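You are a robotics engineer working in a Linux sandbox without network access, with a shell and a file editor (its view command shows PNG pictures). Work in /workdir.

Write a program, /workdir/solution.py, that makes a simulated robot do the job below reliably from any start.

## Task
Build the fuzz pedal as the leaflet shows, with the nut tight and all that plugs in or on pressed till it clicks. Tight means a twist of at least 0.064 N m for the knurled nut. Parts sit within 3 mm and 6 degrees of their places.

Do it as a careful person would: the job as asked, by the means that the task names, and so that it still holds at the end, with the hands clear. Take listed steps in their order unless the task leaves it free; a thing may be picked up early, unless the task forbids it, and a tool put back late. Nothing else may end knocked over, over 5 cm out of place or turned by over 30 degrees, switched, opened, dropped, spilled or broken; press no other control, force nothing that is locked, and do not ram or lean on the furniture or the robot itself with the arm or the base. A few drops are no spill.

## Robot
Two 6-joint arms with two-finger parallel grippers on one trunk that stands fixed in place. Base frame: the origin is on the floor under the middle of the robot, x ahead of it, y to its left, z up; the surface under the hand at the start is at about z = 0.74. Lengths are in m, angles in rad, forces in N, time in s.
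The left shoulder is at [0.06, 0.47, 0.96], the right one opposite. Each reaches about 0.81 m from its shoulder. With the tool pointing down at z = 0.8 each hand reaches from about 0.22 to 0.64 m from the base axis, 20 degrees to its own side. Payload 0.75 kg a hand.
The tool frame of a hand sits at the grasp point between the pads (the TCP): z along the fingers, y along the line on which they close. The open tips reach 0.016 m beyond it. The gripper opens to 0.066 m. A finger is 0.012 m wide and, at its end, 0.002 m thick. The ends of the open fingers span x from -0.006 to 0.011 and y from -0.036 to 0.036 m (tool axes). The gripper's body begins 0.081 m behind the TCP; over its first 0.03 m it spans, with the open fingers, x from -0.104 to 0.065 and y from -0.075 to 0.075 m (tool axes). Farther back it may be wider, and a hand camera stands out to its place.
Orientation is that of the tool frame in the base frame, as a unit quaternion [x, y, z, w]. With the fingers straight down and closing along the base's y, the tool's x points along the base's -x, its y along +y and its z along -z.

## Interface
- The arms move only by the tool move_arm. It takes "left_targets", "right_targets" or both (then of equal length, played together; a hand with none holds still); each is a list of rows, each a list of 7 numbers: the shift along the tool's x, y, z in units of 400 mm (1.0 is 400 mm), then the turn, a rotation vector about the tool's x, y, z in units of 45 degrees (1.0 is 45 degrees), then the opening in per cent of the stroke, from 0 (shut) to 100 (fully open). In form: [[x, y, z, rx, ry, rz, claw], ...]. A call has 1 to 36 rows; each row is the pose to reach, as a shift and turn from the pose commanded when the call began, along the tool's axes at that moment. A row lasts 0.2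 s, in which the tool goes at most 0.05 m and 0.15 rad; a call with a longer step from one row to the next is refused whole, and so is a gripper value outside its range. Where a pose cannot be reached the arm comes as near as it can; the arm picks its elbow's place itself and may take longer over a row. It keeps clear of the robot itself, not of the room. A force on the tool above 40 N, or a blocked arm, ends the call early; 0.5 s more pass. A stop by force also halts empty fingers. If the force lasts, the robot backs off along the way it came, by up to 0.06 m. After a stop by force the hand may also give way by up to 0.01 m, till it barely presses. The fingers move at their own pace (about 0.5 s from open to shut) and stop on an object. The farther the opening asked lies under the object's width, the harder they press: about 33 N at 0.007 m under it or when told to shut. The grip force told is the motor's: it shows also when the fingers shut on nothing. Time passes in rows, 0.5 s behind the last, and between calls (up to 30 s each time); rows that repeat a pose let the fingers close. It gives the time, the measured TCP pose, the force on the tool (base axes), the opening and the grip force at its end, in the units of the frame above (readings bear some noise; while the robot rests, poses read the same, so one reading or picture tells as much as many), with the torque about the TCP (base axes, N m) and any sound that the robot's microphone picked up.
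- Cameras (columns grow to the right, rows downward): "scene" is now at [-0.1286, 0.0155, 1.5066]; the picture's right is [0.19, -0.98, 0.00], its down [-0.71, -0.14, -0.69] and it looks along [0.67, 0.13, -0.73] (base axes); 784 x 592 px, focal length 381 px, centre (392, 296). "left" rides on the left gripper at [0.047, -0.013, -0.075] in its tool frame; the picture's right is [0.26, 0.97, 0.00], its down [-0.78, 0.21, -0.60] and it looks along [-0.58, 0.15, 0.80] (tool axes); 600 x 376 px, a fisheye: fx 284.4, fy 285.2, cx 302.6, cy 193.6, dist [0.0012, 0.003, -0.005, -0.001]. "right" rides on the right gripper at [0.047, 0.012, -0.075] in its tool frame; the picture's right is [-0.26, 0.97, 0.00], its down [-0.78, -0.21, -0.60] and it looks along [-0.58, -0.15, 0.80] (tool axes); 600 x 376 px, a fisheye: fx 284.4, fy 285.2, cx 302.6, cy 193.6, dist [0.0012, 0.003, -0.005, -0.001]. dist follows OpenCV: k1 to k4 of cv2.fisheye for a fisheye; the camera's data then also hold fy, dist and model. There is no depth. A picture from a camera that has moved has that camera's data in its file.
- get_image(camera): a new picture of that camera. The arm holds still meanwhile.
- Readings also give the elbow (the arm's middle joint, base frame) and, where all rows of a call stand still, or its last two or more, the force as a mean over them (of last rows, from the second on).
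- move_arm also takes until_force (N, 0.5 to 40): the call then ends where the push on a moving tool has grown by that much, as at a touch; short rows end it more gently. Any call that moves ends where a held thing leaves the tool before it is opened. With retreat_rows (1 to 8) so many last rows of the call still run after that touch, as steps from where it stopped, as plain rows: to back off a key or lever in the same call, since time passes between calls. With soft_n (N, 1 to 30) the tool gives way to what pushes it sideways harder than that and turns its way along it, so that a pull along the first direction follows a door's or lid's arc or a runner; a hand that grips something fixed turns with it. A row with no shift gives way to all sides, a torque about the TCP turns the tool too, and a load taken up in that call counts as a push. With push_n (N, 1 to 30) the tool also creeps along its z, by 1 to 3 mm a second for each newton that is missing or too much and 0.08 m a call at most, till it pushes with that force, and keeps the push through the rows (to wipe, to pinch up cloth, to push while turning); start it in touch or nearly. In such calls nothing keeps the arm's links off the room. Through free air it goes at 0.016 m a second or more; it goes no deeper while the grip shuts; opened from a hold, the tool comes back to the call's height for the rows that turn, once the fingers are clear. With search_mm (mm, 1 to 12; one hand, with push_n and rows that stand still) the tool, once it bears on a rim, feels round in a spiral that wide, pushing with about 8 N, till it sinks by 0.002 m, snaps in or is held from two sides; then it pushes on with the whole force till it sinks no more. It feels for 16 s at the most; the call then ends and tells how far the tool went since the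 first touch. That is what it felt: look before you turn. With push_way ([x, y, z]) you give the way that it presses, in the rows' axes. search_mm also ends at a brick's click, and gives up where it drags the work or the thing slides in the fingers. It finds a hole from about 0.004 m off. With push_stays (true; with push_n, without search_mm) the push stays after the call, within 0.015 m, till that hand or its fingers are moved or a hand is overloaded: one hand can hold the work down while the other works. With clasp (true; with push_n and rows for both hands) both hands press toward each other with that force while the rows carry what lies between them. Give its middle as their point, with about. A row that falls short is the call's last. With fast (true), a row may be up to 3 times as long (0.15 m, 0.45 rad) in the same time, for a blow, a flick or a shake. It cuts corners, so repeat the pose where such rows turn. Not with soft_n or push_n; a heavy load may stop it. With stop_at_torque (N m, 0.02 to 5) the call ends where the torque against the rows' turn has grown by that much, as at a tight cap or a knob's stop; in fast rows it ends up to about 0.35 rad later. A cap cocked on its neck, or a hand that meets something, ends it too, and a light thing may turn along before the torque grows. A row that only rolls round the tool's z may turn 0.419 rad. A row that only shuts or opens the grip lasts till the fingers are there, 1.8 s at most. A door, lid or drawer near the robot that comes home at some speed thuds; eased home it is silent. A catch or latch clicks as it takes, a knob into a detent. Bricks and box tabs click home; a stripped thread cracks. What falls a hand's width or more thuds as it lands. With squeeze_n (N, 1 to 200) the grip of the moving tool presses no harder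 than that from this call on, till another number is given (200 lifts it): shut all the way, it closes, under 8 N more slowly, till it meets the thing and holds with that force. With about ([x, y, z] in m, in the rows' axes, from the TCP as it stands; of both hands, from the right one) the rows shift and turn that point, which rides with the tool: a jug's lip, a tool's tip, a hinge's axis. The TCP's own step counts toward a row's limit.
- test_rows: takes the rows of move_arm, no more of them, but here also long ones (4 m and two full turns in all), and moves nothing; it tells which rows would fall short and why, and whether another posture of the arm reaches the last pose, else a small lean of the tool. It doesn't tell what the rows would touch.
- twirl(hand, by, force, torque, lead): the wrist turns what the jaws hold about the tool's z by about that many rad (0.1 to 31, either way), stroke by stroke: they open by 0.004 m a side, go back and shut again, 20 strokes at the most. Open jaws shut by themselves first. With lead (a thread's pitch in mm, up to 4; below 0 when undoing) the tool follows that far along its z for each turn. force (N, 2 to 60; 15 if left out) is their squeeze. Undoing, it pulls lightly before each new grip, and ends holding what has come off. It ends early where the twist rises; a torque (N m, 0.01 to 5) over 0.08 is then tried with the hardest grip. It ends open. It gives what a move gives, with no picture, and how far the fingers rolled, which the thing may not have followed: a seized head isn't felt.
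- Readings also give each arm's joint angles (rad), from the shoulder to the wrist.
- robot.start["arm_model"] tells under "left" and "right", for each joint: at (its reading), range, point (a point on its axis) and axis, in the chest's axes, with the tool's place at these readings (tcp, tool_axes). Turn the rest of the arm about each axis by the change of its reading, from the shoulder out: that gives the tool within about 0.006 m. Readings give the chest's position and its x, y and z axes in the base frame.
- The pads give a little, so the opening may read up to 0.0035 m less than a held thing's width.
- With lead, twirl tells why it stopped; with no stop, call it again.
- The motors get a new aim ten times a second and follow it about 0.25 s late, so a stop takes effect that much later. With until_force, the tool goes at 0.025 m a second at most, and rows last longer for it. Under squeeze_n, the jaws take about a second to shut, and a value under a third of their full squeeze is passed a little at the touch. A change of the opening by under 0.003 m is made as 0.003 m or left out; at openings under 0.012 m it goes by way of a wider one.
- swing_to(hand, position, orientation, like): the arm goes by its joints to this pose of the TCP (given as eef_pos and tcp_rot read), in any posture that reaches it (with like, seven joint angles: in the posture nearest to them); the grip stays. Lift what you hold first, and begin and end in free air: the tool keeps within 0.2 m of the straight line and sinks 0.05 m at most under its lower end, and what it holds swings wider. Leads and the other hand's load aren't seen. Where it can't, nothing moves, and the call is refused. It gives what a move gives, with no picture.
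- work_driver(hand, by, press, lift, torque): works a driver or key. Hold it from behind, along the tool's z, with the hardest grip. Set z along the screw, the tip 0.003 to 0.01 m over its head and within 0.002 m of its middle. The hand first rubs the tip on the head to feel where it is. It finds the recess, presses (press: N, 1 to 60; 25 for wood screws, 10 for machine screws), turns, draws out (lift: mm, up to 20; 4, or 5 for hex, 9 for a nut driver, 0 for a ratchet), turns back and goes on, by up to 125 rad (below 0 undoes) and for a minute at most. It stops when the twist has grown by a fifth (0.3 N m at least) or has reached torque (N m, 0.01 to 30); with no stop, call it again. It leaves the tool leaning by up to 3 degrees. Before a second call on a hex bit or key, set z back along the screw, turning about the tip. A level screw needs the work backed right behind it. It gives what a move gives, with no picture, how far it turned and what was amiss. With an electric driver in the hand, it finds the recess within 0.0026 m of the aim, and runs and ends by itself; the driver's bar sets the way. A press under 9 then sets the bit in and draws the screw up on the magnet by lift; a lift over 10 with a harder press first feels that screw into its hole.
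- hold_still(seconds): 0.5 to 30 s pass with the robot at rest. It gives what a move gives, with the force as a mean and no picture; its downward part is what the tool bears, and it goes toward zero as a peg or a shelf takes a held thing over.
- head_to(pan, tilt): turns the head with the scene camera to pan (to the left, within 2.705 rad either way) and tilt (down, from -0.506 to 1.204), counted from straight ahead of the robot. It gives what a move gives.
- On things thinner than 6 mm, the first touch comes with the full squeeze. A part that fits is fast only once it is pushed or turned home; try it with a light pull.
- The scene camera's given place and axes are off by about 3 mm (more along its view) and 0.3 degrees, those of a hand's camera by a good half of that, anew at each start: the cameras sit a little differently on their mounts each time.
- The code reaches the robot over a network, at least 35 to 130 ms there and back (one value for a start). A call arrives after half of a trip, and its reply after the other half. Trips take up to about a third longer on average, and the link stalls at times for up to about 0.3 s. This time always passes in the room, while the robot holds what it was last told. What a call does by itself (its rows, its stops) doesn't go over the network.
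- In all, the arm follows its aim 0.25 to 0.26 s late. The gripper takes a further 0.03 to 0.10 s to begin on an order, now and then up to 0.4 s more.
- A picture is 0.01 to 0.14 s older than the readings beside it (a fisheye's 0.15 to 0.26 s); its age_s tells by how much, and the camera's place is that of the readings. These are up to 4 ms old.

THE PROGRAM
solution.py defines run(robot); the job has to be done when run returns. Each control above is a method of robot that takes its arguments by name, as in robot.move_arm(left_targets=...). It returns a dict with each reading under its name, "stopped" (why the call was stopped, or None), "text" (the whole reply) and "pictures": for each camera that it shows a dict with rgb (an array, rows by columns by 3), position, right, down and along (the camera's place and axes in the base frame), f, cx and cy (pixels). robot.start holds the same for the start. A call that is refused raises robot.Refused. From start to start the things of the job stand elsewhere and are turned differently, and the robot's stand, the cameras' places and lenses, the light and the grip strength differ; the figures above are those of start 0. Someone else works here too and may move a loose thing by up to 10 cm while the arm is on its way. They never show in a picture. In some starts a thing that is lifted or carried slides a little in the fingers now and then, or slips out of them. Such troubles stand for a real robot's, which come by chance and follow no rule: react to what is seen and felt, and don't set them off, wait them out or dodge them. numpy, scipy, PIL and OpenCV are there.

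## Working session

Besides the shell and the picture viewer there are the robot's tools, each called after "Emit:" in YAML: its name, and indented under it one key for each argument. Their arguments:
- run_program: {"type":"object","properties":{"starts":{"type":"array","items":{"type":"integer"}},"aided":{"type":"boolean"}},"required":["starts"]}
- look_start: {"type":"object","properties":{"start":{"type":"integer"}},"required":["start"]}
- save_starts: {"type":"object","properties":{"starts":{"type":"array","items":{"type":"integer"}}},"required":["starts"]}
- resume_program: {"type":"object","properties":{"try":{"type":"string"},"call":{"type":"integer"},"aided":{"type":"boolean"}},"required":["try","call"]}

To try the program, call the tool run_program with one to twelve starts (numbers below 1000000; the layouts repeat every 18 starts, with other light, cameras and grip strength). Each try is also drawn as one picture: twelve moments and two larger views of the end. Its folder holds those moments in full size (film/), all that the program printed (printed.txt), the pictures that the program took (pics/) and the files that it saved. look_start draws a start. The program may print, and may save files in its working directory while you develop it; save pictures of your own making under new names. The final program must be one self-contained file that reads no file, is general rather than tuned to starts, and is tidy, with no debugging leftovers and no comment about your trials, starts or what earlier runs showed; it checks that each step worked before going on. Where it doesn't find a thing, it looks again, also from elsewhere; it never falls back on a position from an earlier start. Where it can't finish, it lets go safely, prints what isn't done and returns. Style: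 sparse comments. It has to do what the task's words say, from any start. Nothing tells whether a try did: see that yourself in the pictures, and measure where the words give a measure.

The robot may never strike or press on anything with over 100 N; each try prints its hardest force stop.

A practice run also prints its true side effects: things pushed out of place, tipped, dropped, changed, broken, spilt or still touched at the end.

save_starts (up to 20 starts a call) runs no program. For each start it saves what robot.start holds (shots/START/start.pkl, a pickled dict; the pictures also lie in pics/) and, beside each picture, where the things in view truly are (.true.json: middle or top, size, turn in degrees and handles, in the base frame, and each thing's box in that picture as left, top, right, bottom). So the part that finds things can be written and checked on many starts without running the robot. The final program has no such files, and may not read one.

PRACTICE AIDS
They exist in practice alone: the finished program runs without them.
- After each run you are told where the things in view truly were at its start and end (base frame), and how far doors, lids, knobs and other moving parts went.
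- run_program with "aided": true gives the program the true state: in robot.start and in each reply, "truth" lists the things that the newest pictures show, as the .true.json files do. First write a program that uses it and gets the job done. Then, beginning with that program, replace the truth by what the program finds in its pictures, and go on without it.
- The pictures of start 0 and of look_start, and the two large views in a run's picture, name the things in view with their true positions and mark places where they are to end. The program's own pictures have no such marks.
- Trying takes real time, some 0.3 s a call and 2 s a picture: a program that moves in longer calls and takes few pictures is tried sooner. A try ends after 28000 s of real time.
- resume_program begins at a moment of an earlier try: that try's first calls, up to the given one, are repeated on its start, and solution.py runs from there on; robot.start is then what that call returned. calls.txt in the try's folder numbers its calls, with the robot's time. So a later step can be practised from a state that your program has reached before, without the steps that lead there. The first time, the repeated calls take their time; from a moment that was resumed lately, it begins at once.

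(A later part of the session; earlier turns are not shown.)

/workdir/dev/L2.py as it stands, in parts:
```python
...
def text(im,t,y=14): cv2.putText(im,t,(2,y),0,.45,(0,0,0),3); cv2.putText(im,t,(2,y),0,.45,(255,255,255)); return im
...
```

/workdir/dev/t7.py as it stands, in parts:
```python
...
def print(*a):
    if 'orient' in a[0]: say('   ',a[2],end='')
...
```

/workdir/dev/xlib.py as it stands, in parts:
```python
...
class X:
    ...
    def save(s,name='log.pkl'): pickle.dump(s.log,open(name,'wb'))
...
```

Emit:
run_program:
  starts: [150,151,152,153,154,155,156,157,158,159,160,161]
  aided: false

```text
start 150: the program ran to its end; ended at 1605 s after 1014 calls; force stops 0; side effects: none; picture: runs/069_start150/film.png
truly, at the start (base frame, m): pedal base middle [0.636, -0.188, 0.75], turned -180.0 degrees; pedal cover middle [0.579, -0.025, 0.755], turned -84.0 degrees; switch washer middle [0.554, -0.27, 0.754], turned -65.0 degrees; circuit board middle [0.529, 0.101, 0.756], turned -93.0 degrees; pedal battery middle [0.439, -0.08, 0.748], turned -71.0 degrees; transistor middle [0.44, 0.075, 0.745], turned -123.0 degrees; transistor middle [0.384, 0.252, 0.745], turned 56.0 degrees; white jack socket middle [0.437, 0.025, 0.747], turned 33.0 degrees; black jack socket middle [0.35, 0.031, 0.747], turned 53.0 degrees; red potentiometer middle [0.64, 0.053, 0.748], turned -13.0 degrees; yellow potentiometer middle [0.315, 0.199, 0.748], turned 81.0 degrees; blue potentiometer middle [0.35, 0.137, 0.748], turned 101.0 degrees; foot switch middle [0.575, 0.234, 0.748], turned -30.0 degrees; knurled nut middle [0.59, -0.328, 0.744], turned -137.0 degrees; red knob middle [0.373, -0.267, 0.748], turned -121.0 degrees;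 yellow knob middle [0.391, -0.214, 0.748], turned -141.0 degrees
truly, at the end (base frame, m): pedal base middle [0.37, 0.105, 0.75], turned -150.0 degrees; pedal cover middle [0.371, 0.105, 0.76], turned -149.0 degrees; switch washer middle [0.359, 0.124, 0.776], turned -59.0 degrees; knurled nut middle [0.359, 0.124, 0.782], turned -76.0 degrees; red knob middle [0.409, 0.065, 0.785], turned -147.0 degrees; yellow knob middle [0.386, 0.052, 0.785], turned -150.0 degrees; blue knob middle [0.386, 0.079, 0.785], turned -150.0 degrees; switch topper middle [0.359, 0.124, 0.797], turned -61.0 degrees; thumb nut middle [0.474, 0.602, 0.906], turned -90.0 degrees; black block middle [0.459, -0.463, 0.795], turned -90.0 degrees; red block middle [0.387, -0.535, 0.783], turned -86.0 degrees; guard cage middle [0.474, 0.67, 0.857], turned -90.0 degrees; yellow block middle [0.387, -0.463, 0.758], turned -89.0 degrees; teal block middle [0.459, -0.535, 0.77], turned -94.0 degrees; valve shield middle [0.474, 0.67, 0.838], turned -90.0 degrees; scrap tray middle [0.427, 0.442, 0.755], turned -90.0 degrees
Trouble with fitting the transistor 1: the transistor 1 is not where it was
Trouble with fitting the blue pot: the blue pot does not go home

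start 151: the program ran to its end; ended at 2370 s after 1254 calls; force stops 0; side effects: none; picture: runs/069_start151/film.png
truly, at the start (base frame, m): pedal base middle [0.527, -0.155, 0.75], turned 91.0 degrees; pedal cover middle [0.357, -0.318, 0.755], turned -174.0 degrees; switch washer middle [0.602, -0.27, 0.754], turned -125.0 degrees; circuit board middle [0.478, -0.051, 0.756], turned -60.0 degrees; pedal battery middle [0.557, 0.059, 0.748], turned -82.0 degrees; transistor middle [0.616, -0.014, 0.745], turned 66.0 degrees; transistor middle [0.305, 0.074, 0.745], turned 136.0 degrees; white jack socket middle [0.381, -0.15, 0.747], turned -171.0 degrees; black jack socket middle [0.379, 0.108, 0.747], turned 40.0 degrees; red potentiometer middle [0.582, -0.072, 0.748], turned 47.0 degrees; yellow potentiometer middle [0.376, -0.022, 0.748], turned -106.0 degrees; blue potentiometer middle [0.686, 0.151, 0.748], turned -22.0 degrees; foot switch middle [0.535, 0.134, 0.748], turned -146.0 degrees; knurled nut middle [0.463, -0.336, 0.744], turned -46.0 degrees; red knob middle [0.427, -0.285, 0.748], turned 125.0 degrees; yellow knob middle [0.434, -0.382, 0.748], turned -13.0 degrees
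truly, at the end (base frame, m): pedal base middle [0.385, 0.05, 0.75], turned -57.0 degrees; pedal cover middle [0.385, 0.05, 0.76], turned -57.0 degrees; switch washer middle [0.367, 0.038, 0.776], turned -84.0 degrees; knurled nut middle [0.367, 0.038, 0.782], turned -171.0 degrees; red knob middle [0.423, 0.091, 0.785], turned -60.0 degrees; yellow knob middle [0.438, 0.068, 0.785], turned -56.0 degrees; blue knob middle [0.41, 0.066, 0.785], turned -59.0 degrees; switch topper middle [0.367, 0.038, 0.797], turned -45.0 degrees; thumb nut middle [0.474, 0.502, 0.906], turned -90.0 degrees; guard cage middle [0.474, 0.57, 0.857], turned -90.0 degrees; thumb nut middle [0.474, 0.638, 0.906], turned -90.0 degrees; valve shield middle [0.474, 0.57, 0.838], turned -90.0 degrees; black block middle [0.459, -0.563, 0.795], turned -90.0 degrees; yellow block middle [0.387, -0.563, 0.758], turned -89.0 degrees; red block middle [0.387, -0.635, 0.783], turned -86.0 degrees; red block middle [0.531, -0.563, 0.783], turned -92.0 degrees
Trouble with fitting the battery: the battery does not go home
Trouble with fitting the transistor 2: the transistor 2 does not go home
Trouble with fitting the cover: stopped in row 5 (right hand): the held thing left the tool; the commanded pose is now the measured one
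Trouble with fitting the cap: the cap does not go home
Trouble with fitting the cap: the cap does not go home

start 152: the program ran to its end; ended at 1840 s after 1123 calls; force stops 0; side effects: none; picture: runs/069_start152/film.png
truly, at the start (base frame, m): pedal base middle [0.429, -0.166, 0.75], turned 93.0 degrees; pedal cover middle [0.458, -0.442, 0.755], turned 81.0 degrees; switch washer middle [0.525, -0.248, 0.754], turned -68.0 degrees; circuit board middle [0.391, -0.085, 0.756], turned -92.0 degrees; pedal battery middle [0.294, 0.145, 0.748], turned 37.0 degrees; transistor middle [0.487, 0.118, 0.745], turned -163.0 degrees; transistor middle [0.373, 0.033, 0.745], turned 119.0 degrees; white jack socket middle [0.421, 0.156, 0.747], turned 137.0 degrees; black jack socket middle [0.253, 0.056, 0.747], turned -95.0 degrees; red potentiometer middle [0.376, 0.123, 0.748], turned 81.0 degrees; yellow potentiometer middle [0.479, -0.009, 0.748], turned 22.0 degrees; blue potentiometer middle [0.543, -0.132, 0.748], turned -129.0 degrees; foot switch middle [0.431, 0.045, 0.748], turned 96.0 degrees; knurled nut middle [0.369, -0.36, 0.744], turned 112.0 degrees; red knob middle [0.392, -0.312, 0.748], turned 56.0 degrees; yellow knob middle [0.606, -0.41, 0.748], turned 111.0 degrees
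truly, at the end (base frame, m): pedal base middle [0.305, 0.028, 0.75], turned -1.0 degrees; pedal cover middle [0.305, 0.028, 0.76], turned -1.0 degrees; switch washer middle [0.305, 0.006, 0.776], turned 62.0 degrees; red potentiometer middle [0.291, 0.082, 0.773], turned -180.0 degrees; yellow potentiometer middle [0.318, 0.082, 0.773], turned -90.0 degrees; blue potentiometer middle [0.305, 0.058, 0.773], turned 90.0 degrees; knurled nut middle [0.305, 0.006, 0.782], turned 43.0 degrees; red knob middle [0.291, 0.082, 0.785], turned 0.0 degrees; yellow knob middle [0.318, 0.082, 0.785], turned 1.0 degrees; blue knob middle [0.305, 0.058, 0.785], turned 0.0 degrees; switch topper middle [0.305, 0.006, 0.797], turned 29.0 degrees; thumb nut middle [0.374, 0.502, 0.906], turned -90.0 degrees; guard cage middle [0.374, 0.57, 0.857], turned -90.0 degrees; thumb nut middle [0.374, 0.638, 0.906], turned -90.0 degrees; valve shield middle [0.374, 0.57, 0.838], turned -90.0 degrees; black block middle [0.359, -0.563, 0.795], turned -90.0 degrees
Trouble with fitting the transistor 1: the transistor 1 is not where it was
Trouble with fitting the transistor 2: the transistor 2 does not go home
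Trouble with fitting the transistor 2: the transistor 2 does not go home
Trouble with fitting the black jack: the black jack needs another grasp
Trouble with fitting the red pot: the red pot does not go home

start 153: the program ran to its end; ended at 1554 s after 950 calls; force stops 0; side effects: none; picture: runs/069_start153/film.png
truly, at the start (base frame, m): pedal base middle [0.439, -0.051, 0.75], turned -20.0 degrees; pedal cover middle [0.313, -0.185, 0.755], turned 13.0 degrees; switch washer middle [0.532, -0.216, 0.754], turned -108.0 degrees; circuit board middle [0.473, 0.121, 0.756], turned -108.0 degrees; pedal battery middle [0.513, 0.208, 0.748], turned -96.0 degrees; transistor middle [0.325, 0.168, 0.745], turned -15.0 degrees; transistor middle [0.323, 0.057, 0.745], turned -142.0 degrees; white jack socket middle [0.297, 0.269, 0.747], turned 59.0 degrees; black jack socket middle [0.478, 0.282, 0.747], turned 77.0 degrees; red potentiometer middle [0.58, -0.113, 0.748], turned 82.0 degrees; yellow potentiometer middle [0.391, 0.202, 0.748], turned 154.0 degrees; blue potentiometer middle [0.443, 0.357, 0.748], turned -85.0 degrees; foot switch middle [0.567, 0.066, 0.748], turned -128.0 degrees; knurled nut middle [0.522, -0.05, 0.744], turned 97.0 degrees; red knob middle [0.399, -0.173, 0.748], turned 110.0 degrees; yellow knob middle [0.394, -0.242, 0.748], turned -1.0 degrees
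truly, at the end (base frame, m): pedal base middle [0.372, -0.046, 0.75], turned 93.0 degrees; pedal cover middle [0.372, -0.046, 0.76], turned 93.0 degrees; switch washer middle [0.393, -0.045, 0.776], turned 130.0 degrees; pedal battery middle [0.426, -0.043, 0.757], turned 93.0 degrees; white jack socket middle [0.366, -0.062, 0.764], turned 93.0 degrees; foot switch middle [0.394, -0.045, 0.777], turned 91.0 degrees; knurled nut middle [0.394, -0.045, 0.782], turned 54.0 degrees; red knob middle [0.318, -0.062, 0.785], turned 94.0 degrees; yellow knob middle [0.317, -0.035, 0.785], turned 92.0 degrees; blue knob middle [0.342, -0.048, 0.785], turned 92.0 degrees; switch topper middle [0.394, -0.045, 0.797], turned 49.0 degrees; thumb nut middle [0.424, 0.652, 0.906], turned -90.0 degrees; black block middle [0.409, -0.413, 0.795], turned -90.0 degrees; red block middle [0.337, -0.485, 0.783], turned -86.0 degrees; teal block middle [0.409, -0.485, 0.77], turned -94.0 degrees; red block middle [0.481, -0.413, 0.783], turned -92.0 degrees
Trouble with fitting the transistor 1: the transistor 1 does not go home
Trouble with fitting the transistor 1: the transistor 1 does not go home

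start 154: the program ran to its end; ended at 1496 s after 949 calls; force stops 0; side effects: none; picture: runs/069_start154/film.png
truly, at the start (base frame, m): pedal base middle [0.392, -0.04, 0.75], turned -90.0 degrees; pedal cover middle [0.351, -0.206, 0.755], turned -176.0 degrees; switch washer middle [0.434, -0.156, 0.754], turned -111.0 degrees; circuit board middle [0.423, 0.036, 0.756], turned -86.0 degrees; pedal battery middle [0.427, 0.113, 0.748], turned 63.0 degrees; transistor middle [0.405, 0.175, 0.745], turned 64.0 degrees; transistor middle [0.306, 0.049, 0.745], turned -13.0 degrees; white jack socket middle [0.561, -0.073, 0.747], turned 174.0 degrees; black jack socket middle [0.531, 0.113, 0.747], turned 71.0 degrees; red potentiometer middle [0.27, 0.142, 0.748], turned 105.0 degrees; yellow potentiometer middle [0.504, -0.102, 0.748], turned -27.0 degrees; blue potentiometer middle [0.36, 0.183, 0.748], turned 95.0 degrees; foot switch middle [0.556, 0.259, 0.748], turned -46.0 degrees; knurled nut middle [0.58, -0.234, 0.744], turned 133.0 degrees; red knob middle [0.277, -0.063, 0.748], turned -2.0 degrees; yellow knob middle [0.507, -0.17, 0.748], turned -77.0 degrees
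truly, at the end (base frame, m): pedal base middle [0.352, -0.034, 0.75], turned -121.0 degrees; pedal cover middle [0.352, -0.034, 0.76], turned -121.0 degrees; switch washer middle [0.332, -0.023, 0.776], turned -1.0 degrees; circuit board middle [0.365, -0.042, 0.757], turned -121.0 degrees; pedal battery middle [0.305, -0.006, 0.757], turned -121.0 degrees; transistor middle [0.342, -0.007, 0.763], turned 148.0 degrees; transistor middle [0.323, -0.039, 0.763], turned 150.0 degrees; white jack socket middle [0.365, -0.023, 0.764], turned -121.0 degrees; black jack socket middle [0.349, -0.051, 0.764], turned -120.0 degrees; red potentiometer middle [0.405, -0.05, 0.773], turned -30.0 degrees; yellow potentiometer middle [0.391, -0.073, 0.773], turned -30.0 degrees; blue potentiometer middle [0.377, -0.049, 0.773], turned -30.0 degrees; foot switch middle [0.333, -0.023, 0.777], turned -32.0 degrees; knurled nut middle [0.333, -0.023, 0.782], turned 109.0 degrees; red knob middle [0.405, -0.05, 0.785], turned -121.0 degrees; yellow knob middle [0.391, -0.073, 0.785], turned -121.0 degrees

start 155: the program ran to its end; ended at 1930 s after 1075 calls; force stops 0; side effects: none; picture: runs/069_start155/film.png
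truly, at the start (base frame, m): pedal base middle [0.444, 0.069, 0.75], turned 65.0 degrees; pedal cover middle [0.49, -0.043, 0.755], turned -92.0 degrees; switch washer middle [0.654, -0.075, 0.754], turned -96.0 degrees; circuit board middle [0.49, 0.185, 0.756], turned -94.0 degrees; pedal battery middle [0.359, -0.046, 0.748], turned -26.0 degrees; transistor middle [0.354, 0.279, 0.745], turned -67.0 degrees; transistor middle [0.536, 0.271, 0.745], turned -79.0 degrees; white jack socket middle [0.588, 0.247, 0.747], turned -34.0 degrees; black jack socket middle [0.648, 0.264, 0.747], turned -84.0 degrees; red potentiometer middle [0.603, 0.141, 0.748], turned 67.0 degrees; yellow potentiometer middle [0.569, 0.335, 0.748], turned 158.0 degrees; blue potentiometer middle [0.372, 0.232, 0.748], turned -127.0 degrees; foot switch middle [0.318, 0.184, 0.748], turned -169.0 degrees; knurled nut middle [0.645, 0.051, 0.744], turned -124.0 degrees; red knob middle [0.622, -0.236, 0.748], turned -59.0 degrees; yellow knob middle [0.596, -0.004, 0.748], turned -65.0 degrees
truly, at the end (base frame, m): pedal base middle [0.392, 0.083, 0.75], turned 90.0 degrees; pedal cover middle [0.392, 0.083, 0.76], turned 90.0 degrees; switch washer middle [0.414, 0.083, 0.776], turned -58.0 degrees; white jack socket middle [0.386, 0.067, 0.764], turned 90.0 degrees; red potentiometer middle [0.338, 0.07, 0.773], turned 0.0 degrees; knurled nut middle [0.414, 0.083, 0.782], turned -146.0 degrees; red knob middle [0.338, 0.07, 0.785], turned 91.0 degrees; yellow knob middle [0.338, 0.097, 0.785], turned 90.0 degrees; blue knob middle [0.362, 0.083, 0.785], turned 92.0 degrees; switch topper middle [0.414, 0.083, 0.797], turned -147.0 degrees; red block middle [0.387, -0.435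, 0.783], turned -86.0 degrees; thumb nut middle [0.474, 0.702, 0.906], turned -90.0 degrees; black block middle [0.459, -0.363, 0.795], turned -90.0 degrees; teal block middle [0.459, -0.435, 0.77], turned -94.0 degrees; yellow block middle [0.387, -0.363, 0.758], turned -89.0 degrees; scrap tray middle [0.427, 0.542, 0.755], turned -90.0 degrees
Trouble with fitting the washer: stopped in row 8 (right hand): the held thing left the tool; the commanded pose is now the measured one
Trouble with fitting the washer: the washer is not in the fingers
Trouble with fitting the washer: the washer is not in the fingers

start 156: the program ran to its end; ended at 1535 s after 953 calls; force stops 0; side effects: none; picture: runs/069_start156/film.png
truly, at the start (base frame, m): pedal base middle [0.467, -0.163, 0.75], turned -89.0 degrees; pedal cover middle [0.492, -0.248, 0.755], turned -90.0 degrees; switch washer middle [0.46, -0.354, 0.754], turned -71.0 degrees; circuit board middle [0.477, -0.064, 0.756], turned -113.0 degrees; pedal battery middle [0.628, -0.106, 0.748], turned 50.0 degrees; transistor middle [0.398, 0.172, 0.745], turned 148.0 degrees; transistor middle [0.333, 0.132, 0.745], turned 168.0 degrees; white jack socket middle [0.574, -0.121, 0.747], turned 56.0 degrees; black jack socket middle [0.471, 0.159, 0.747], turned -50.0 degrees; red potentiometer middle [0.65, 0.123, 0.748], turned 19.0 degrees; yellow potentiometer middle [0.565, 0.083, 0.748], turned -156.0 degrees; blue potentiometer middle [0.477, 0.069, 0.748], turned -13.0 degrees; foot switch middle [0.34, 0.071, 0.748], turned -170.0 degrees; knurled nut middle [0.56, -0.422, 0.744], turned 158.0 degrees; red knob middle [0.326, -0.272, 0.748], turned 88.0 degrees; yellow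 knob middle [0.542, -0.306, 0.748], turned 157.0 degrees
truly, at the end (base frame, m): pedal base middle [0.357, -0.079, 0.75], turned -180.0 degrees; pedal cover middle [0.357, -0.079, 0.76], turned -180.0 degrees; switch washer middle [0.357, -0.057, 0.776], turned -149.0 degrees; circuit board middle [0.357, -0.095, 0.757], turned -180.0 degrees; pedal battery middle [0.357, -0.025, 0.757], turned -180.0 degrees; transistor middle [0.339, -0.057, 0.763], turned -88.0 degrees; transistor middle [0.376, -0.057, 0.763], turned -90.0 degrees; white jack socket middle [0.373, -0.085, 0.764], turned -180.0 degrees; black jack socket middle [0.341, -0.085, 0.764], turned -180.0 degrees; red potentiometer middle [0.371, -0.133, 0.773], turned 90.0 degrees; yellow potentiometer middle [0.344, -0.133, 0.773], turned -90.0 degrees; blue potentiometer middle [0.357, -0.109, 0.773], turned 89.0 degrees; foot switch middle [0.357, -0.057, 0.777], turned 180.0 degrees; knurled nut middle [0.357, -0.057, 0.782], turned -143.0 degrees; red knob middle [0.371, -0.133, 0.785], turned -178.0 degrees; yellow knob middle [0.344, -0.133, 0.785], turned -179.0 degrees

start 157: the program ran to its end; ended at 1497 s after 945 calls; force stops 0; side effects: none; picture: runs/069_start157/film.png
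truly, at the start (base frame, m): pedal base middle [0.398, -0.12, 0.75], turned -90.0 degrees; pedal cover middle [0.42, -0.22, 0.755], turned -95.0 degrees; switch washer middle [0.471, -0.315, 0.754], turned -87.0 degrees; circuit board middle [0.42, -0.043, 0.756], turned -88.0 degrees; pedal battery middle [0.396, 0.1, 0.748], turned -49.0 degrees; transistor middle [0.237, 0.093, 0.745], turned 95.0 degrees; transistor middle [0.212, -0.039, 0.745], turned 36.0 degrees; white jack socket middle [0.425, 0.016, 0.747], turned 12.0 degrees; black jack socket middle [0.522, -0.018, 0.747], turned 18.0 degrees; red potentiometer middle [0.327, 0.025, 0.748], turned 157.0 degrees; yellow potentiometer middle [0.329, 0.11, 0.748], turned -12.0 degrees; blue potentiometer middle [0.246, 0.129, 0.748], turned -165.0 degrees; foot switch middle [0.516, -0.134, 0.748], turned -76.0 degrees; knurled nut middle [0.393, -0.287, 0.744], turned -19.0 degrees; red knob middle [0.431, -0.403, 0.748], turned 140.0 degrees; yellow knob middle [0.529, -0.265, 0.748], turned -113.0 degrees
truly, at the end (base frame, m): pedal base middle [0.397, -0.122, 0.75], turned -90.0 degrees; pedal cover middle [0.397, -0.122, 0.76], turned -90.0 degrees; switch washer middle [0.375, -0.122, 0.776], turned -60.0 degrees; circuit board middle [0.413, -0.122, 0.757], turned -90.0 degrees; pedal battery middle [0.343, -0.122, 0.757], turned -90.0 degrees; transistor middle [0.375, -0.103, 0.763], turned -92.0 degrees; transistor middle [0.375, -0.14, 0.763], turned -89.0 degrees; white jack socket middle [0.403, -0.106, 0.764], turned -89.0 degrees; black jack socket middle [0.403, -0.138, 0.764], turned -90.0 degrees; red potentiometer middle [0.451, -0.108, 0.773], turned 90.0 degrees; blue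 potentiometer middle [0.427, -0.122, 0.773], turned 0.0 degrees; knurled nut middle [0.375, -0.122, 0.782], turned -10.0 degrees; red knob middle [0.451, -0.108, 0.785], turned -90.0 degrees; yellow knob middle [0.451, -0.135, 0.785], turned -90.0 degrees; blue knob middle [0.427, -0.122, 0.785], turned -90.0 degrees; switch topper middle [0.375, -0.122, 0.797], turned -88.0 degrees
Trouble with fitting the battery: stopped in row 8 (right hand): the held thing left the tool; the commanded pose is now the measured one
Trouble with fitting the board: stopped in row 7 (right hand): the held thing left the tool; the commanded pose is now the measured one
Trouble with fitting the black jack: the black jack does not go home

start 158: the program ran to its end; ended at 1821 s after 1162 calls; force stops 0; side effects: none; picture: runs/069_start158/film.png
truly, at the start (base frame, m): pedal base middle [0.448, -0.028, 0.75], turned -95.0 degrees; pedal cover middle [0.45, -0.141, 0.755], turned -92.0 degrees; switch washer middle [0.509, -0.262, 0.754], turned -94.0 degrees; circuit board middle [0.476, 0.103, 0.756], turned -90.0 degrees; pedal battery middle [0.286, 0.044, 0.748], turned -92.0 degrees; transistor middle [0.531, 0.194, 0.745], turned 131.0 degrees; transistor middle [0.61, 0.268, 0.745], turned 57.0 degrees; white jack socket middle [0.515, 0.038, 0.747], turned -37.0 degrees; black jack socket middle [0.577, -0.105, 0.747], turned -117.0 degrees; red potentiometer middle [0.33, 0.216, 0.748], turned -110.0 degrees; yellow potentiometer middle [0.349, 0.061, 0.748], turned 174.0 degrees; blue potentiometer middle [0.38, 0.16, 0.748], turned -167.0 degrees; foot switch middle [0.337, -0.152, 0.748], turned -78.0 degrees; knurled nut middle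 [0.341, -0.257, 0.744], turned 126.0 degrees; red knob middle [0.453, -0.269, 0.748], turned -63.0 degrees; yellow knob middle [0.356, -0.205, 0.748], turned -82.0 degrees
truly, at the end (base frame, m): pedal base middle [0.364, -0.049, 0.75], turned -92.0 degrees; pedal cover middle [0.364, -0.048, 0.76], turned -92.0 degrees; switch washer middle [0.342, -0.047, 0.776], turned 32.0 degrees; black jack socket middle [0.37, -0.065, 0.764], turned -91.0 degrees; red potentiometer middle [0.418, -0.036, 0.773], turned -2.0 degrees; yellow potentiometer middle [0.418, -0.063, 0.773], turned -2.0 degrees; blue potentiometer middle [0.394, -0.049, 0.773], turned -1.0 degrees; knurled nut middle [0.342, -0.048, 0.782], turned 8.0 degrees; red knob middle [0.418, -0.036, 0.785], turned -92.0 degrees; yellow knob middle [0.418, -0.063, 0.785], turned -91.0 degrees; blue knob middle [0.394, -0.049, 0.785], turned -93.0 degrees; switch topper middle [0.342, -0.048, 0.797], turned -118.0 degrees; thumb nut middle [0.424, 0.602, 0.906], turned -90.0 degrees; black block middle [0.409, -0.463, 0.795], turned -90.0 degrees; guard cage middle [0.424, 0.67, 0.857], turned -90.0 degrees; red block middle [0.337, -0.535, 0.783], turned -86.0 degrees
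Trouble with fitting the battery: the battery does not go home
Trouble with fitting the battery: the battery does not go home
Trouble with fitting the transistor 2: the transistor 2 does not go home
Trouble with fitting the transistor 2: the transistor 2 does not go home
Trouble with fitting the transistor 2: the transistor 2 does not go home

start 159: the program ran to its end; ended at 1526 s after 941 calls; force stops 0; side effects: none; picture: runs/069_start159/film.png
truly, at the start (base frame, m): pedal base middle [0.287, -0.105, 0.75], turned 5.0 degrees; pedal cover middle [0.47, -0.148, 0.755], turned -91.0 degrees; switch washer middle [0.523, -0.236, 0.754], turned -73.0 degrees; circuit board middle [0.489, 0.093, 0.756], turned -98.0 degrees; pedal battery middle [0.416, 0.231, 0.748], turned 29.0 degrees; transistor middle [0.333, 0.168, 0.745], turned -110.0 degrees; transistor middle [0.447, -0.058, 0.745], turned -61.0 degrees; white jack socket middle [0.262, 0.092, 0.747], turned -18.0 degrees; black jack socket middle [0.494, 0.171, 0.747], turned 3.0 degrees; red potentiometer middle [0.579, 0.143, 0.748], turned 71.0 degrees; yellow potentiometer middle [0.433, 0.013, 0.748], turned -177.0 degrees; blue potentiometer middle [0.348, 0.078, 0.748], turned -52.0 degrees; foot switch middle [0.511, 0.239, 0.748], turned 83.0 degrees; knurled nut middle [0.549, -0.309, 0.744], turned 135.0 degrees; red knob middle [0.38, -0.076, 0.748], turned -177.0 degrees; yellow knob middle [0.436, -0.306, 0.748], turned -177.0 degrees
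truly, at the end (base frame, m): pedal base middle [0.314, -0.089, 0.75], turned 0.0 degrees; pedal cover middle [0.314, -0.089, 0.76], turned 0.0 degrees; switch washer middle [0.314, -0.111, 0.776], turned 29.0 degrees; foot switch middle [0.314, -0.111, 0.777], turned 178.0 degrees; knurled nut middle [0.314, -0.111, 0.782], turned 165.0 degrees; red knob middle [0.301, -0.035, 0.785], turned -1.0 degrees; yellow knob middle [0.328, -0.035, 0.785], turned 0.0 degrees; blue knob middle [0.314, -0.059, 0.785], turned 0.0 degrees; switch topper middle [0.314, -0.111, 0.797], turned -77.0 degrees; thumb nut middle [0.424, 0.602, 0.906], turned -90.0 degrees; black block middle [0.409, -0.463, 0.795], turned -90.0 degrees; guard cage middle [0.424, 0.67, 0.857], turned -90.0 degrees; red block middle [0.337, -0.535, 0.783], turned -86.0 degrees; teal block middle [0.409, -0.535, 0.77], turned -94.0 degrees; red block middle [0.481, -0.463, 0.783], turned -92.0 degrees; valve shield middle [0.424, 0.67, 0.838], turned -90.0 degrees
Trouble with fitting the black jack: the black jack needs another grasp
Trouble with fitting the white jack: the white jack sits badly in the fingers

start 160: the program ran to its end; ended at 1763 s after 1070 calls; force stops 0; side effects: none; picture: runs/069_start160/film.png
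truly, at the start (base frame, m): pedal base middle [0.442, -0.09, 0.75], turned -90.0 degrees; pedal cover middle [0.44, -0.18, 0.755], turned -81.0 degrees; switch washer middle [0.491, -0.258, 0.754], turned -85.0 degrees; circuit board middle [0.433, 0.014, 0.756], turned -110.0 degrees; pedal battery middle [0.279, -0.038, 0.748], turned 138.0 degrees; transistor middle [0.475, 0.175, 0.745], turned -37.0 degrees; transistor middle [0.534, 0.142, 0.745], turned 10.0 degrees; white jack socket middle [0.319, 0.076, 0.747], turned 12.0 degrees; black jack socket middle [0.371, 0.168, 0.747], turned 139.0 degrees; red potentiometer middle [0.562, -0.042, 0.748], turned 34.0 degrees; yellow potentiometer middle [0.426, 0.105, 0.748], turned 38.0 degrees; blue potentiometer middle [0.558, 0.034, 0.748], turned -69.0 degrees; foot switch middle [0.567, 0.222, 0.748], turned -1.0 degrees; knurled nut middle [0.371, -0.267, 0.744], turned -155.0 degrees; red knob middle [0.499, -0.323, 0.748], turned 142.0 degrees; yellow knob middle [0.549, -0.151, 0.748], turned -51.0 degrees
truly, at the end (base frame, m): pedal base middle [0.331, -0.015, 0.75], turned -166.0 degrees; pedal cover middle [0.331, -0.015, 0.76], turned -166.0 degrees; switch washer middle [0.326, 0.007, 0.776], turned -39.0 degrees; circuit board middle [0.335, -0.03, 0.757], turned -166.0 degrees; pedal battery middle [0.318, 0.038, 0.757], turned -166.0 degrees; transistor middle [0.344, 0.011, 0.763], turned 14.0 degrees; white jack socket middle [0.348, -0.017, 0.764], turned -166.0 degrees; foot switch middle [0.326, 0.006, 0.777], turned -166.0 degrees; knurled nut middle [0.326, 0.006, 0.782], turned -3.0 degrees; red knob middle [0.358, -0.064, 0.785], turned -165.0 degrees; yellow knob middle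 [0.331, -0.071, 0.785], turned -166.0 degrees; blue knob middle [0.339, -0.044, 0.785], turned -166.0 degrees; switch topper middle [0.326, 0.006, 0.797], turned 92.0 degrees; thumb nut middle [0.424, 0.552, 0.906], turned -90.0 degrees; guard cage middle [0.424, 0.62, 0.857], turned -90.0 degrees; thumb nut middle [0.424, 0.688, 0.906], turned -90.0 degrees
Trouble with fitting the battery: the battery does not go home
Trouble with fitting the transistor 2: the transistor 2 is not where it was
Trouble with fitting the red pot: the red pot is not in the fingers

start 161: the program ran to its end; ended at 1498 s after 949 calls; force stops 0; side effects: none; picture: runs/069_start161/film.png
truly, at the start (base frame, m): pedal base middle [0.451, -0.074, 0.75], turned -87.0 degrees; pedal cover middle [0.457, -0.169, 0.755], turned -103.0 degrees; switch washer middle [0.479, -0.266, 0.754], turned -104.0 degrees; circuit board middle [0.404, 0.047, 0.756], turned -109.0 degrees; pedal battery middle [0.339, 0.191, 0.748], turned -31.0 degrees; transistor middle [0.256, 0.067, 0.745], turned 109.0 degrees; transistor middle [0.582, -0.042, 0.745], turned -108.0 degrees; white jack socket middle [0.511, 0.061, 0.747], turned 24.0 degrees; black jack socket middle [0.451, 0.13, 0.747], turned 175.0 degrees; red potentiometer middle [0.503, 0.17, 0.748], turned 0.0 degrees; yellow potentiometer middle [0.271, 0.024, 0.748], turned 14.0 degrees; blue potentiometer middle [0.377, -0.261, 0.748], turned 55.0 degrees; foot switch middle [0.333, -0.035, 0.748], turned 96.0 degrees; knurled nut middle [0.451, -0.339, 0.744], turned 49.0 degrees; red knob middle [0.328, -0.334, 0.748], turned -97.0 degrees; yellow knob middle [0.561, -0.284, 0.748], turned 81.0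 degrees
truly, at the end (base frame, m): pedal base middle [0.336, -0.082, 0.75], turned -28.0 degrees; pedal cover middle [0.336, -0.082, 0.76], turned -28.0 degrees; switch washer middle [0.325, -0.102, 0.776], turned 33.0 degrees; circuit board middle [0.343, -0.069, 0.757], turned -28.0 degrees; red potentiometer middle [0.349, -0.028, 0.773], turned 152.0 degrees; yellow potentiometer middle [0.373, -0.041, 0.773], turned 61.0 degrees; foot switch middle [0.325, -0.102, 0.777], turned -120.0 degrees; knurled nut middle [0.325, -0.102, 0.782], turned 90.0 degrees; red knob middle [0.349, -0.028, 0.785], turned -29.0 degrees; yellow knob middle [0.373, -0.041, 0.785], turned -26.0 degrees; blue knob middle [0.35, -0.056, 0.785], turned -30.0 degrees; switch topper middle [0.325, -0.102, 0.797], turned 109.0 degrees; thumb nut middle [0.424, 0.552, 0.906], turned -90.0 degrees; guard cage middle [0.424, 0.62, 0.857], turned -90.0 degrees; black block middle [0.409, -0.513, 0.795], turned -90.0 degrees; thumb nut middle [0.424, 0.688, 0.906], turned -90.0 degrees
```

```bash
cd /workdir && ls runs/069_start150 runs/069_start150/film | head -50 && python3 -c "
from PIL import Image
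im=Image.open('runs/069_start150/film.png');print(im.size)"
```

```text
runs/069_start150:
calls.txt
film
film.png
pics
printed.txt
solution.py

runs/069_start150/film:
00_0s.png
01_40s.png
02_93s.png
03_185s.png
04_260s.png
05_368s.png
06_564s.png
07_778s.png
08_958s.png
09_1123s.png
10_1382s.png
11_1605s.png
(1280, 1000)
```

View /workdir/runs/069_start151/film.png

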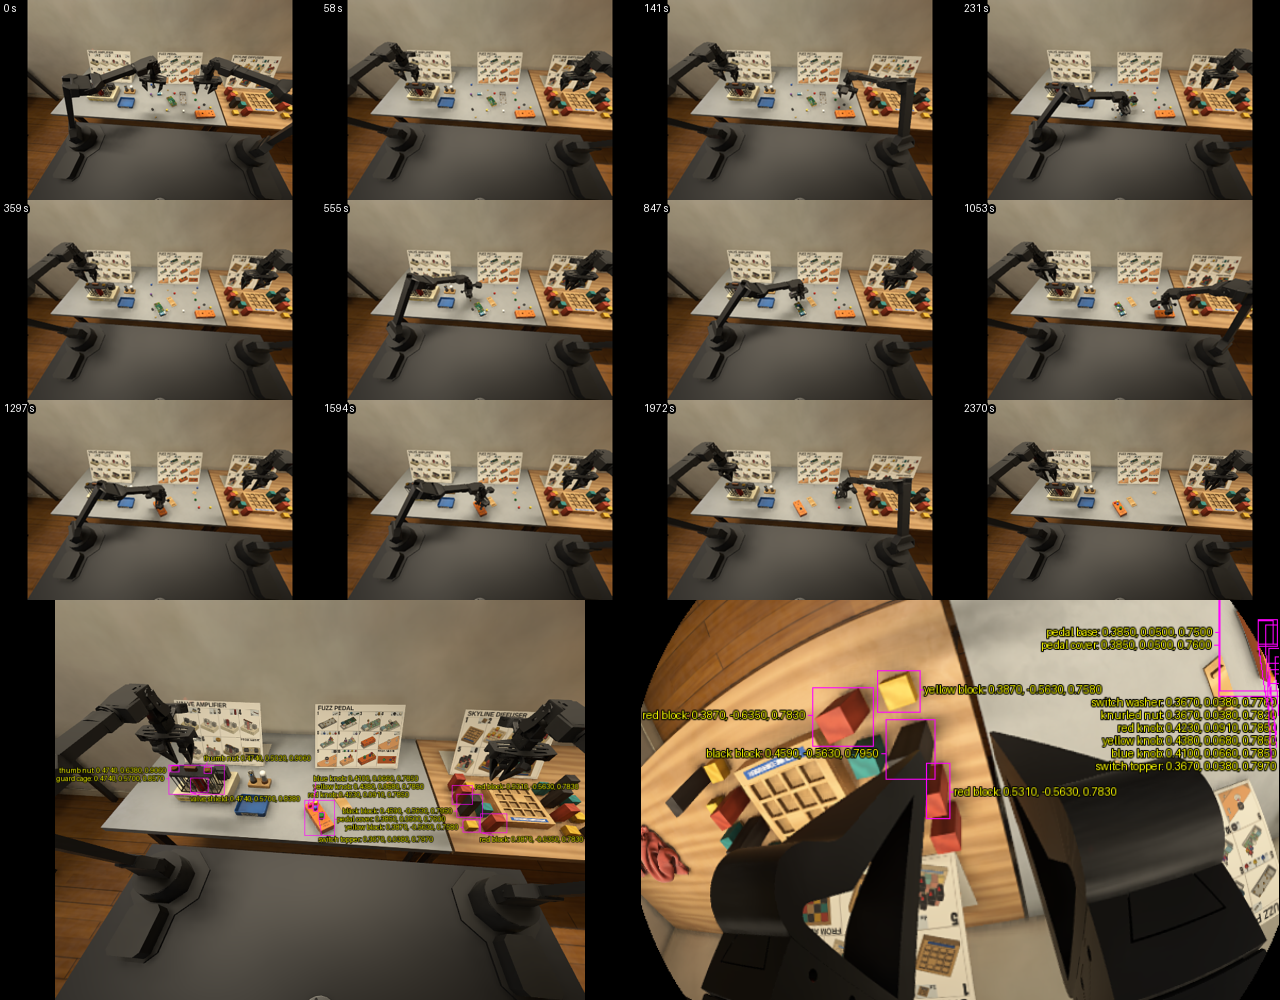

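```bash
cd /workdir && head -5 runs/069_start150/calls.txt | cut -c1-250; grep -n "heard\|snap" runs/069_start150/calls.txt | head -5 | cut -c1-250; ls runs/069_start150/pics | tail -6; python3 - <<'E'
import glob
from PIL import Image, ImageDraw
ims=[]
for s in range(150,162):
    fs=sorted(glob.glob(f'runs/069_start{s}/pics/*.png'),key=lambda f:int(f.split('/')[-1].split('_')[0]))
    fs=[f for f in fs if 'scene' not in f]
    print(s,len(fs),fs[-1])
    im=Image.open(fs[-1]).convert('RGB'); ImageDraw.Draw(im).text((5,5),str(s),fill=(255,255,0)); ims.append(im.resize((450,282)))
sh=Image.new('RGB',(450*3,282*4))
for i,im in enumerate(ims): sh.paste(im,((i%3)*450,(i//3)*282))
sh.save('pics/end069.png')
E
```

```text
1 1.0 s move_arm
2 1.8 s swing_to
3 5.6 s move_arm
4 6.5 s move_arm
5 7.3 s swing_to
982_left.json
982_left.png
994_left.json
994_left.png
999_right.json
999_right.png
150 187 runs/069_start150/pics/1070_left.png
151 230 runs/069_start151/pics/1318_left.png
152 212 runs/069_start152/pics/1181_right.png
153 172 runs/069_start153/pics/1006_right.png
154 176 runs/069_start154/pics/1004_right.png
155 206 runs/069_start155/pics/1134_right.png
156 172 runs/069_start156/pics/1009_right.png
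157 180 runs/069_start157/pics/999_right.png
158 209 runs/069_start158/pics/1221_right.png
159 167 runs/069_start159/pics/996_right.png
160 201 runs/069_start160/pics/1129_right.png
161 176 runs/069_start161/pics/1004_right.png
```

View /workdir/pics/end069.png

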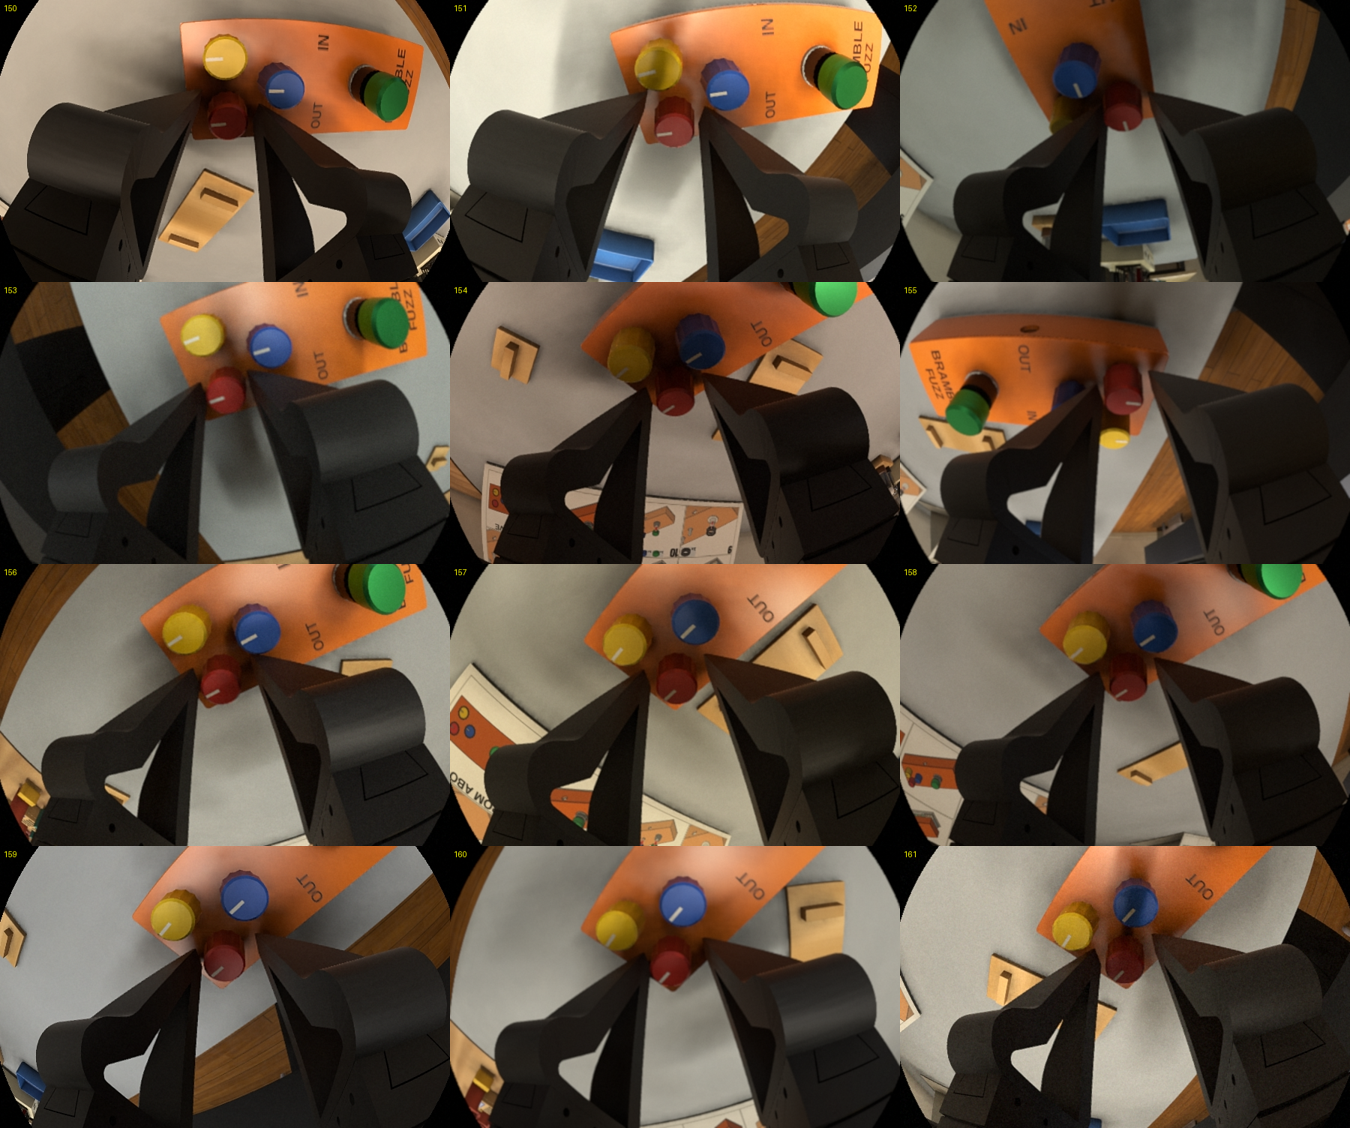

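```bash
cd /workdir && grep -l "twirl" runs/*/calls.txt | head -20; ls dev; ls runs | sed 's/_start.*//' | uniq | tr '\n' ' '; sed -n '/===== nut/,/===== cap/p' runs/068_start141/log.txt | cut -c1-240
```

```text
runs/036_start14/calls.txt
L.py
L2.py
at.py
ba.py
bl.npy
bl.py
bl2.py
bm.py
build.sh
cal.py
cal0.pkl
cal1.pkl
cal2.py
cam.py
cover.py
d1.py
d2.py
d3.py
d4.py
d5.py
d6.py
dbg1.py
dbg2.py
ds.py
ds2.py
ds3.py
e1.py
e2.py
e3.py
e4.py
e5.py
e6.py
e7.py
exp1.py
film.py
final.py
final_v1.py
fing.py
fr.py
fr2.py
full.py
h2.py
h3.py
h4.py
harness.py
heights.py
ident.py
jk.py
k.py
kin.py
kn.py
lay.py
lg.sh
lib.py
mem.py
mkbench.py
n2.py
notes.py
nutlib.py
p1.py
par.sh
pics.py
pl.py
pm.py
pops.py
ptr.py
q.py
q2.py
raw.py
rect.py
rs.sh
sag.py
shape.py
sk.py
sm.py
sol_048.py
st.py
st2.py
stf.py
sub.py
t1.py
t10.py
t11.py
t12.py
t2.py
t3.py
t4.py
t5.py
t6.py
t7.py
t8.py
t9.py
tplan.py
tr.py
ts.py
ts2.py
tsurvey.py
x1.py
x10.py
x11.py
x12.py
x2.py
x3.py
x4.py
x5.py
x6.py
x7.py
x8.py
x9.py
xlib.py
yw.py
yw2.py
zoom.py
002 003 004 005 006 007 008 009 010 011 012 013 014 015 016 017 018 019 020 021 022 023 024 025 026 027 028 029 030 031 032 033 034 035 036 037 038 039 040 041 042 043 044 045 046 047 048 049 050 051 052 053 054 055 056 057 058 059 060 061 062 063 064 065 066 067 068 069 ===== nut
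  note 116 locate nut score 0.66 d [-0.41 -0.14  0.07] [0. 0. 0.]
straddle [0.89 0.11 0.92]
take right nut miss [ 1.71 -0.79  1.11] tilt 0
gap 0.0191 0.0206 27.4 miss [ 1.71 -0.79  1.11]
  note 117 inspect True nut score 0.56 d [ 0.4  -0.15 -0.04] [-0.08  0.02  0.35]
      unmoved 0.4 0.41
  note 118 inspect True nut score 0.40 d [-0.04  0.01 -0.04] [ 0.03 -0.03 -0.01]
  note 119 sight base score 0.74 d [-0.08 -0.01  0.01] [ 0.21  0.05 -0.04]
      load on pedal [-1.85  0.3  24.72 -0.    0.22  0.03]
      unmoved 0.39 0.39
  note 120 inspect True nut score 0.39 d [-0.03  0.01 -0.03] [0.02 0.06 0.  ]
  note 121 sight base score 0.70 d [ 0.03 -0.39 -0.07] [-0.13 -0.06  0.1 ]
      load on pedal [ 0.41  0.52 20.27  0.29 -0.47  0.07]
AGAIN [ 1.43 -0.35 11.39]
      unmoved 0.4 0.41
  note 122 inspect True nut score 0.40 d [-0.04  0.01 -0.04] [ 0.04 -0.01 -0.01]
  note 123 sight base score 0.73 d [-0.07  0.29  0.36] [0.18 0.08 0.02]
      load on pedal [-0.05 -0.05 23.76 -0.28  0.13 -0.09]
      unmoved 0.37 0.37
  note 124 inspect True nut score 0.37 d [-0.03  0.   -0.03] [ 0.02 -0.    0.01]
  note 125 sight base score 0.72 d [ 0.06 -0.03 -0.48] [-0.11  0.01 -0.1 ]
      load on pedal [-1.06  0.07 17.87  0.09  0.2   0.24]
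ABOVE [-0.87  0.61 11.55]
ENTER 6.0 [ 0.11 -0.79  5.45] [0.9 0.7 1.2]
ENTER 2.5 [ 0.14 -0.46  1.83] [1.3 0.4 1.4]
ENTER -1.0 [-0.52 -0.4  -2.26] [-1.  -1.3  0.6]
let go 0.0302 0.2
  note 126 sight base score 0.70 d [-0.93 -1.02  0.21] [-0.19 -0.02 -0.21]
  note 127 check nut score 0.46 d [0.37 0.28 5.2 ] [ 0.26 -0.24  0.1 ]
== checkpoint 566 nut on t=942.3 real=790
  note 128 sight base score 0.53 d [0.16 1.43 0.29] [ 0.01 -0.68  0.1 ]
  note 129 check nut score 0.45 d [0.31 0.45 4.9 ] [ 0.62 -0.06 -0.03]
NUT 0.0 4.9 gap 0.0197 [ 0.22 -0.11 -1.11]
   [578 move_arm] heard: pop
   twists [0.06 0.03 0.06 0.09] 0.0195
   [583 move_arm] heard: snap
  note 130 sight base score 0.53 d [-0.31 -0.55 -0.1 ] [-0.21  0.03  0.05]
  note 131 check nut score 0.51 d [0.35 0.47 3.88] [ 0.27 -0.11  0.55]
NUT 0.75 3.9 gap 0.0195 [ 0.19  0.32 -0.18]
   [596 move_arm] heard: pop
   twists [0.04 0.04 0.05 0.06] 0.0191
  note 132 sight base score 0.57 d [0.14 0.26 0.02] [ 0.37  0.47 -0.08]
  note 133 check nut score 0.51 d [0.28 0.14 4.95] [-0.02  0.22  0.25]
NUT 1.5 5.0 gap 0.0199 [ 0.06  0.1  -0.02]
   twists [0.03 0.04 0.04 0.04] 0.0199
  note 134 sight base score 0.56 d [-0.13 -0.05  0.33] [-0.1  -0.07 -0.11]
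  note 135 check nut score 0.51 d [0.34 0.2  4.03] [-0.27  0.18  0.17]
NUT 2.25 4.0 gap 0.0193 [ 0.4   0.78 -0.19]
   twists [0.07 0.05 0.03 0.03] 0.0191
  note 136 sight base score 0.56 d [ 0.22  0.08 -0.52] [-0.17  0.16  0.06]
  note 137 check nut score 0.51 d [0.2  0.33 3.36] [-0.03 -1.39  0.42]
NUT 3.0 3.4 gap 0.0199 [-1.09 -1.19  0.1 ]
   twists [0.02 0.03 0.03 0.08] 0.0199
  note 138 sight base score 0.56 d [-0.15  0.18  0.43] [ 0.3  -0.13  0.13]
  note 139 check nut score 0.52 d [-0.11 -0.02  3.  ] [ 0.05 -1.39  0.23]
NUT 3.75 3.0 gap 0.0193 [ 0.05  0.07 -0.63]
   twists [0.09 0.11 0.04 0.08 0.07 0.09] 0.0191
  note 140 sight base score 0.55 d [-0.06  0.12 -0.05] [ 0.03 -0.01  0.  ]
  note 141 check nut score 0.48 d [0.06 0.1  2.12] [-0.39 -0.69  0.36]
NUT 4.5 2.1 gap 0.0199 [ 0.47 -0.28 -0.94]
   twists [0.06 0.04 0.06 0.09 0.02 0.04 0.06 0.11 0.08 0.07 0.09 0.08 0.11] 0.0199
  note 142 sight base score 0.54 d [-0.15  0.01 -0.29] [ 0.24 -0.08 -0.11]
  note 143 check nut score 0.42 d [0.03 0.17 1.68] [ 0.36 -1.18  1.1 ]
NUT 5.24 1.7 gap 0.0195 [-0.91 -1.24 -1.6 ]
   twists [ 0.08  0.08  0.09  0.06  0.07  0.09  0.08  0.05  0.07  0.06  0.08  0.06  0.04  0.05  0.07  0.04  0.05  0.06  0.03  0.04  0.03  0.06  0.08  0.06  0.08  0.03  0.04  0.01  0.01  0.04  0.03  0.04  0.03
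 -0.    0.08  0.07  0.05  0.09  0.06  0.13] 0.0191
  note 144 sight base score 0.54 d [-0.13 -0.45  0.21] [-0.3   0.17 -0.03]
  note 145 check nut score 0.45 d [0.72 0.08 1.43] [-0.54 -0.7  -1.12]
NUT 5.99 1.4 gap 0.0197 [ 0.98  0.96 -0.12]
   twists [0.07 0.16 0.17 0.15 0.14] 0.0191
  note 146 sight base score 0.61 d [ 0.9  -0.31  0.2 ] [-0.02  0.49 -0.03]
PUSH switch 8 [-0.14  0.07  0.82] [-1.2 -0.2 13.2]
   [785 move_arm] heard: snap
PUSH switch 14 [-0.79 -0.93 -0.3 ] [-1.6 -0.7 18.5]
== checkpoint 787 nut t=1315.1 real=1053
===== cap
```

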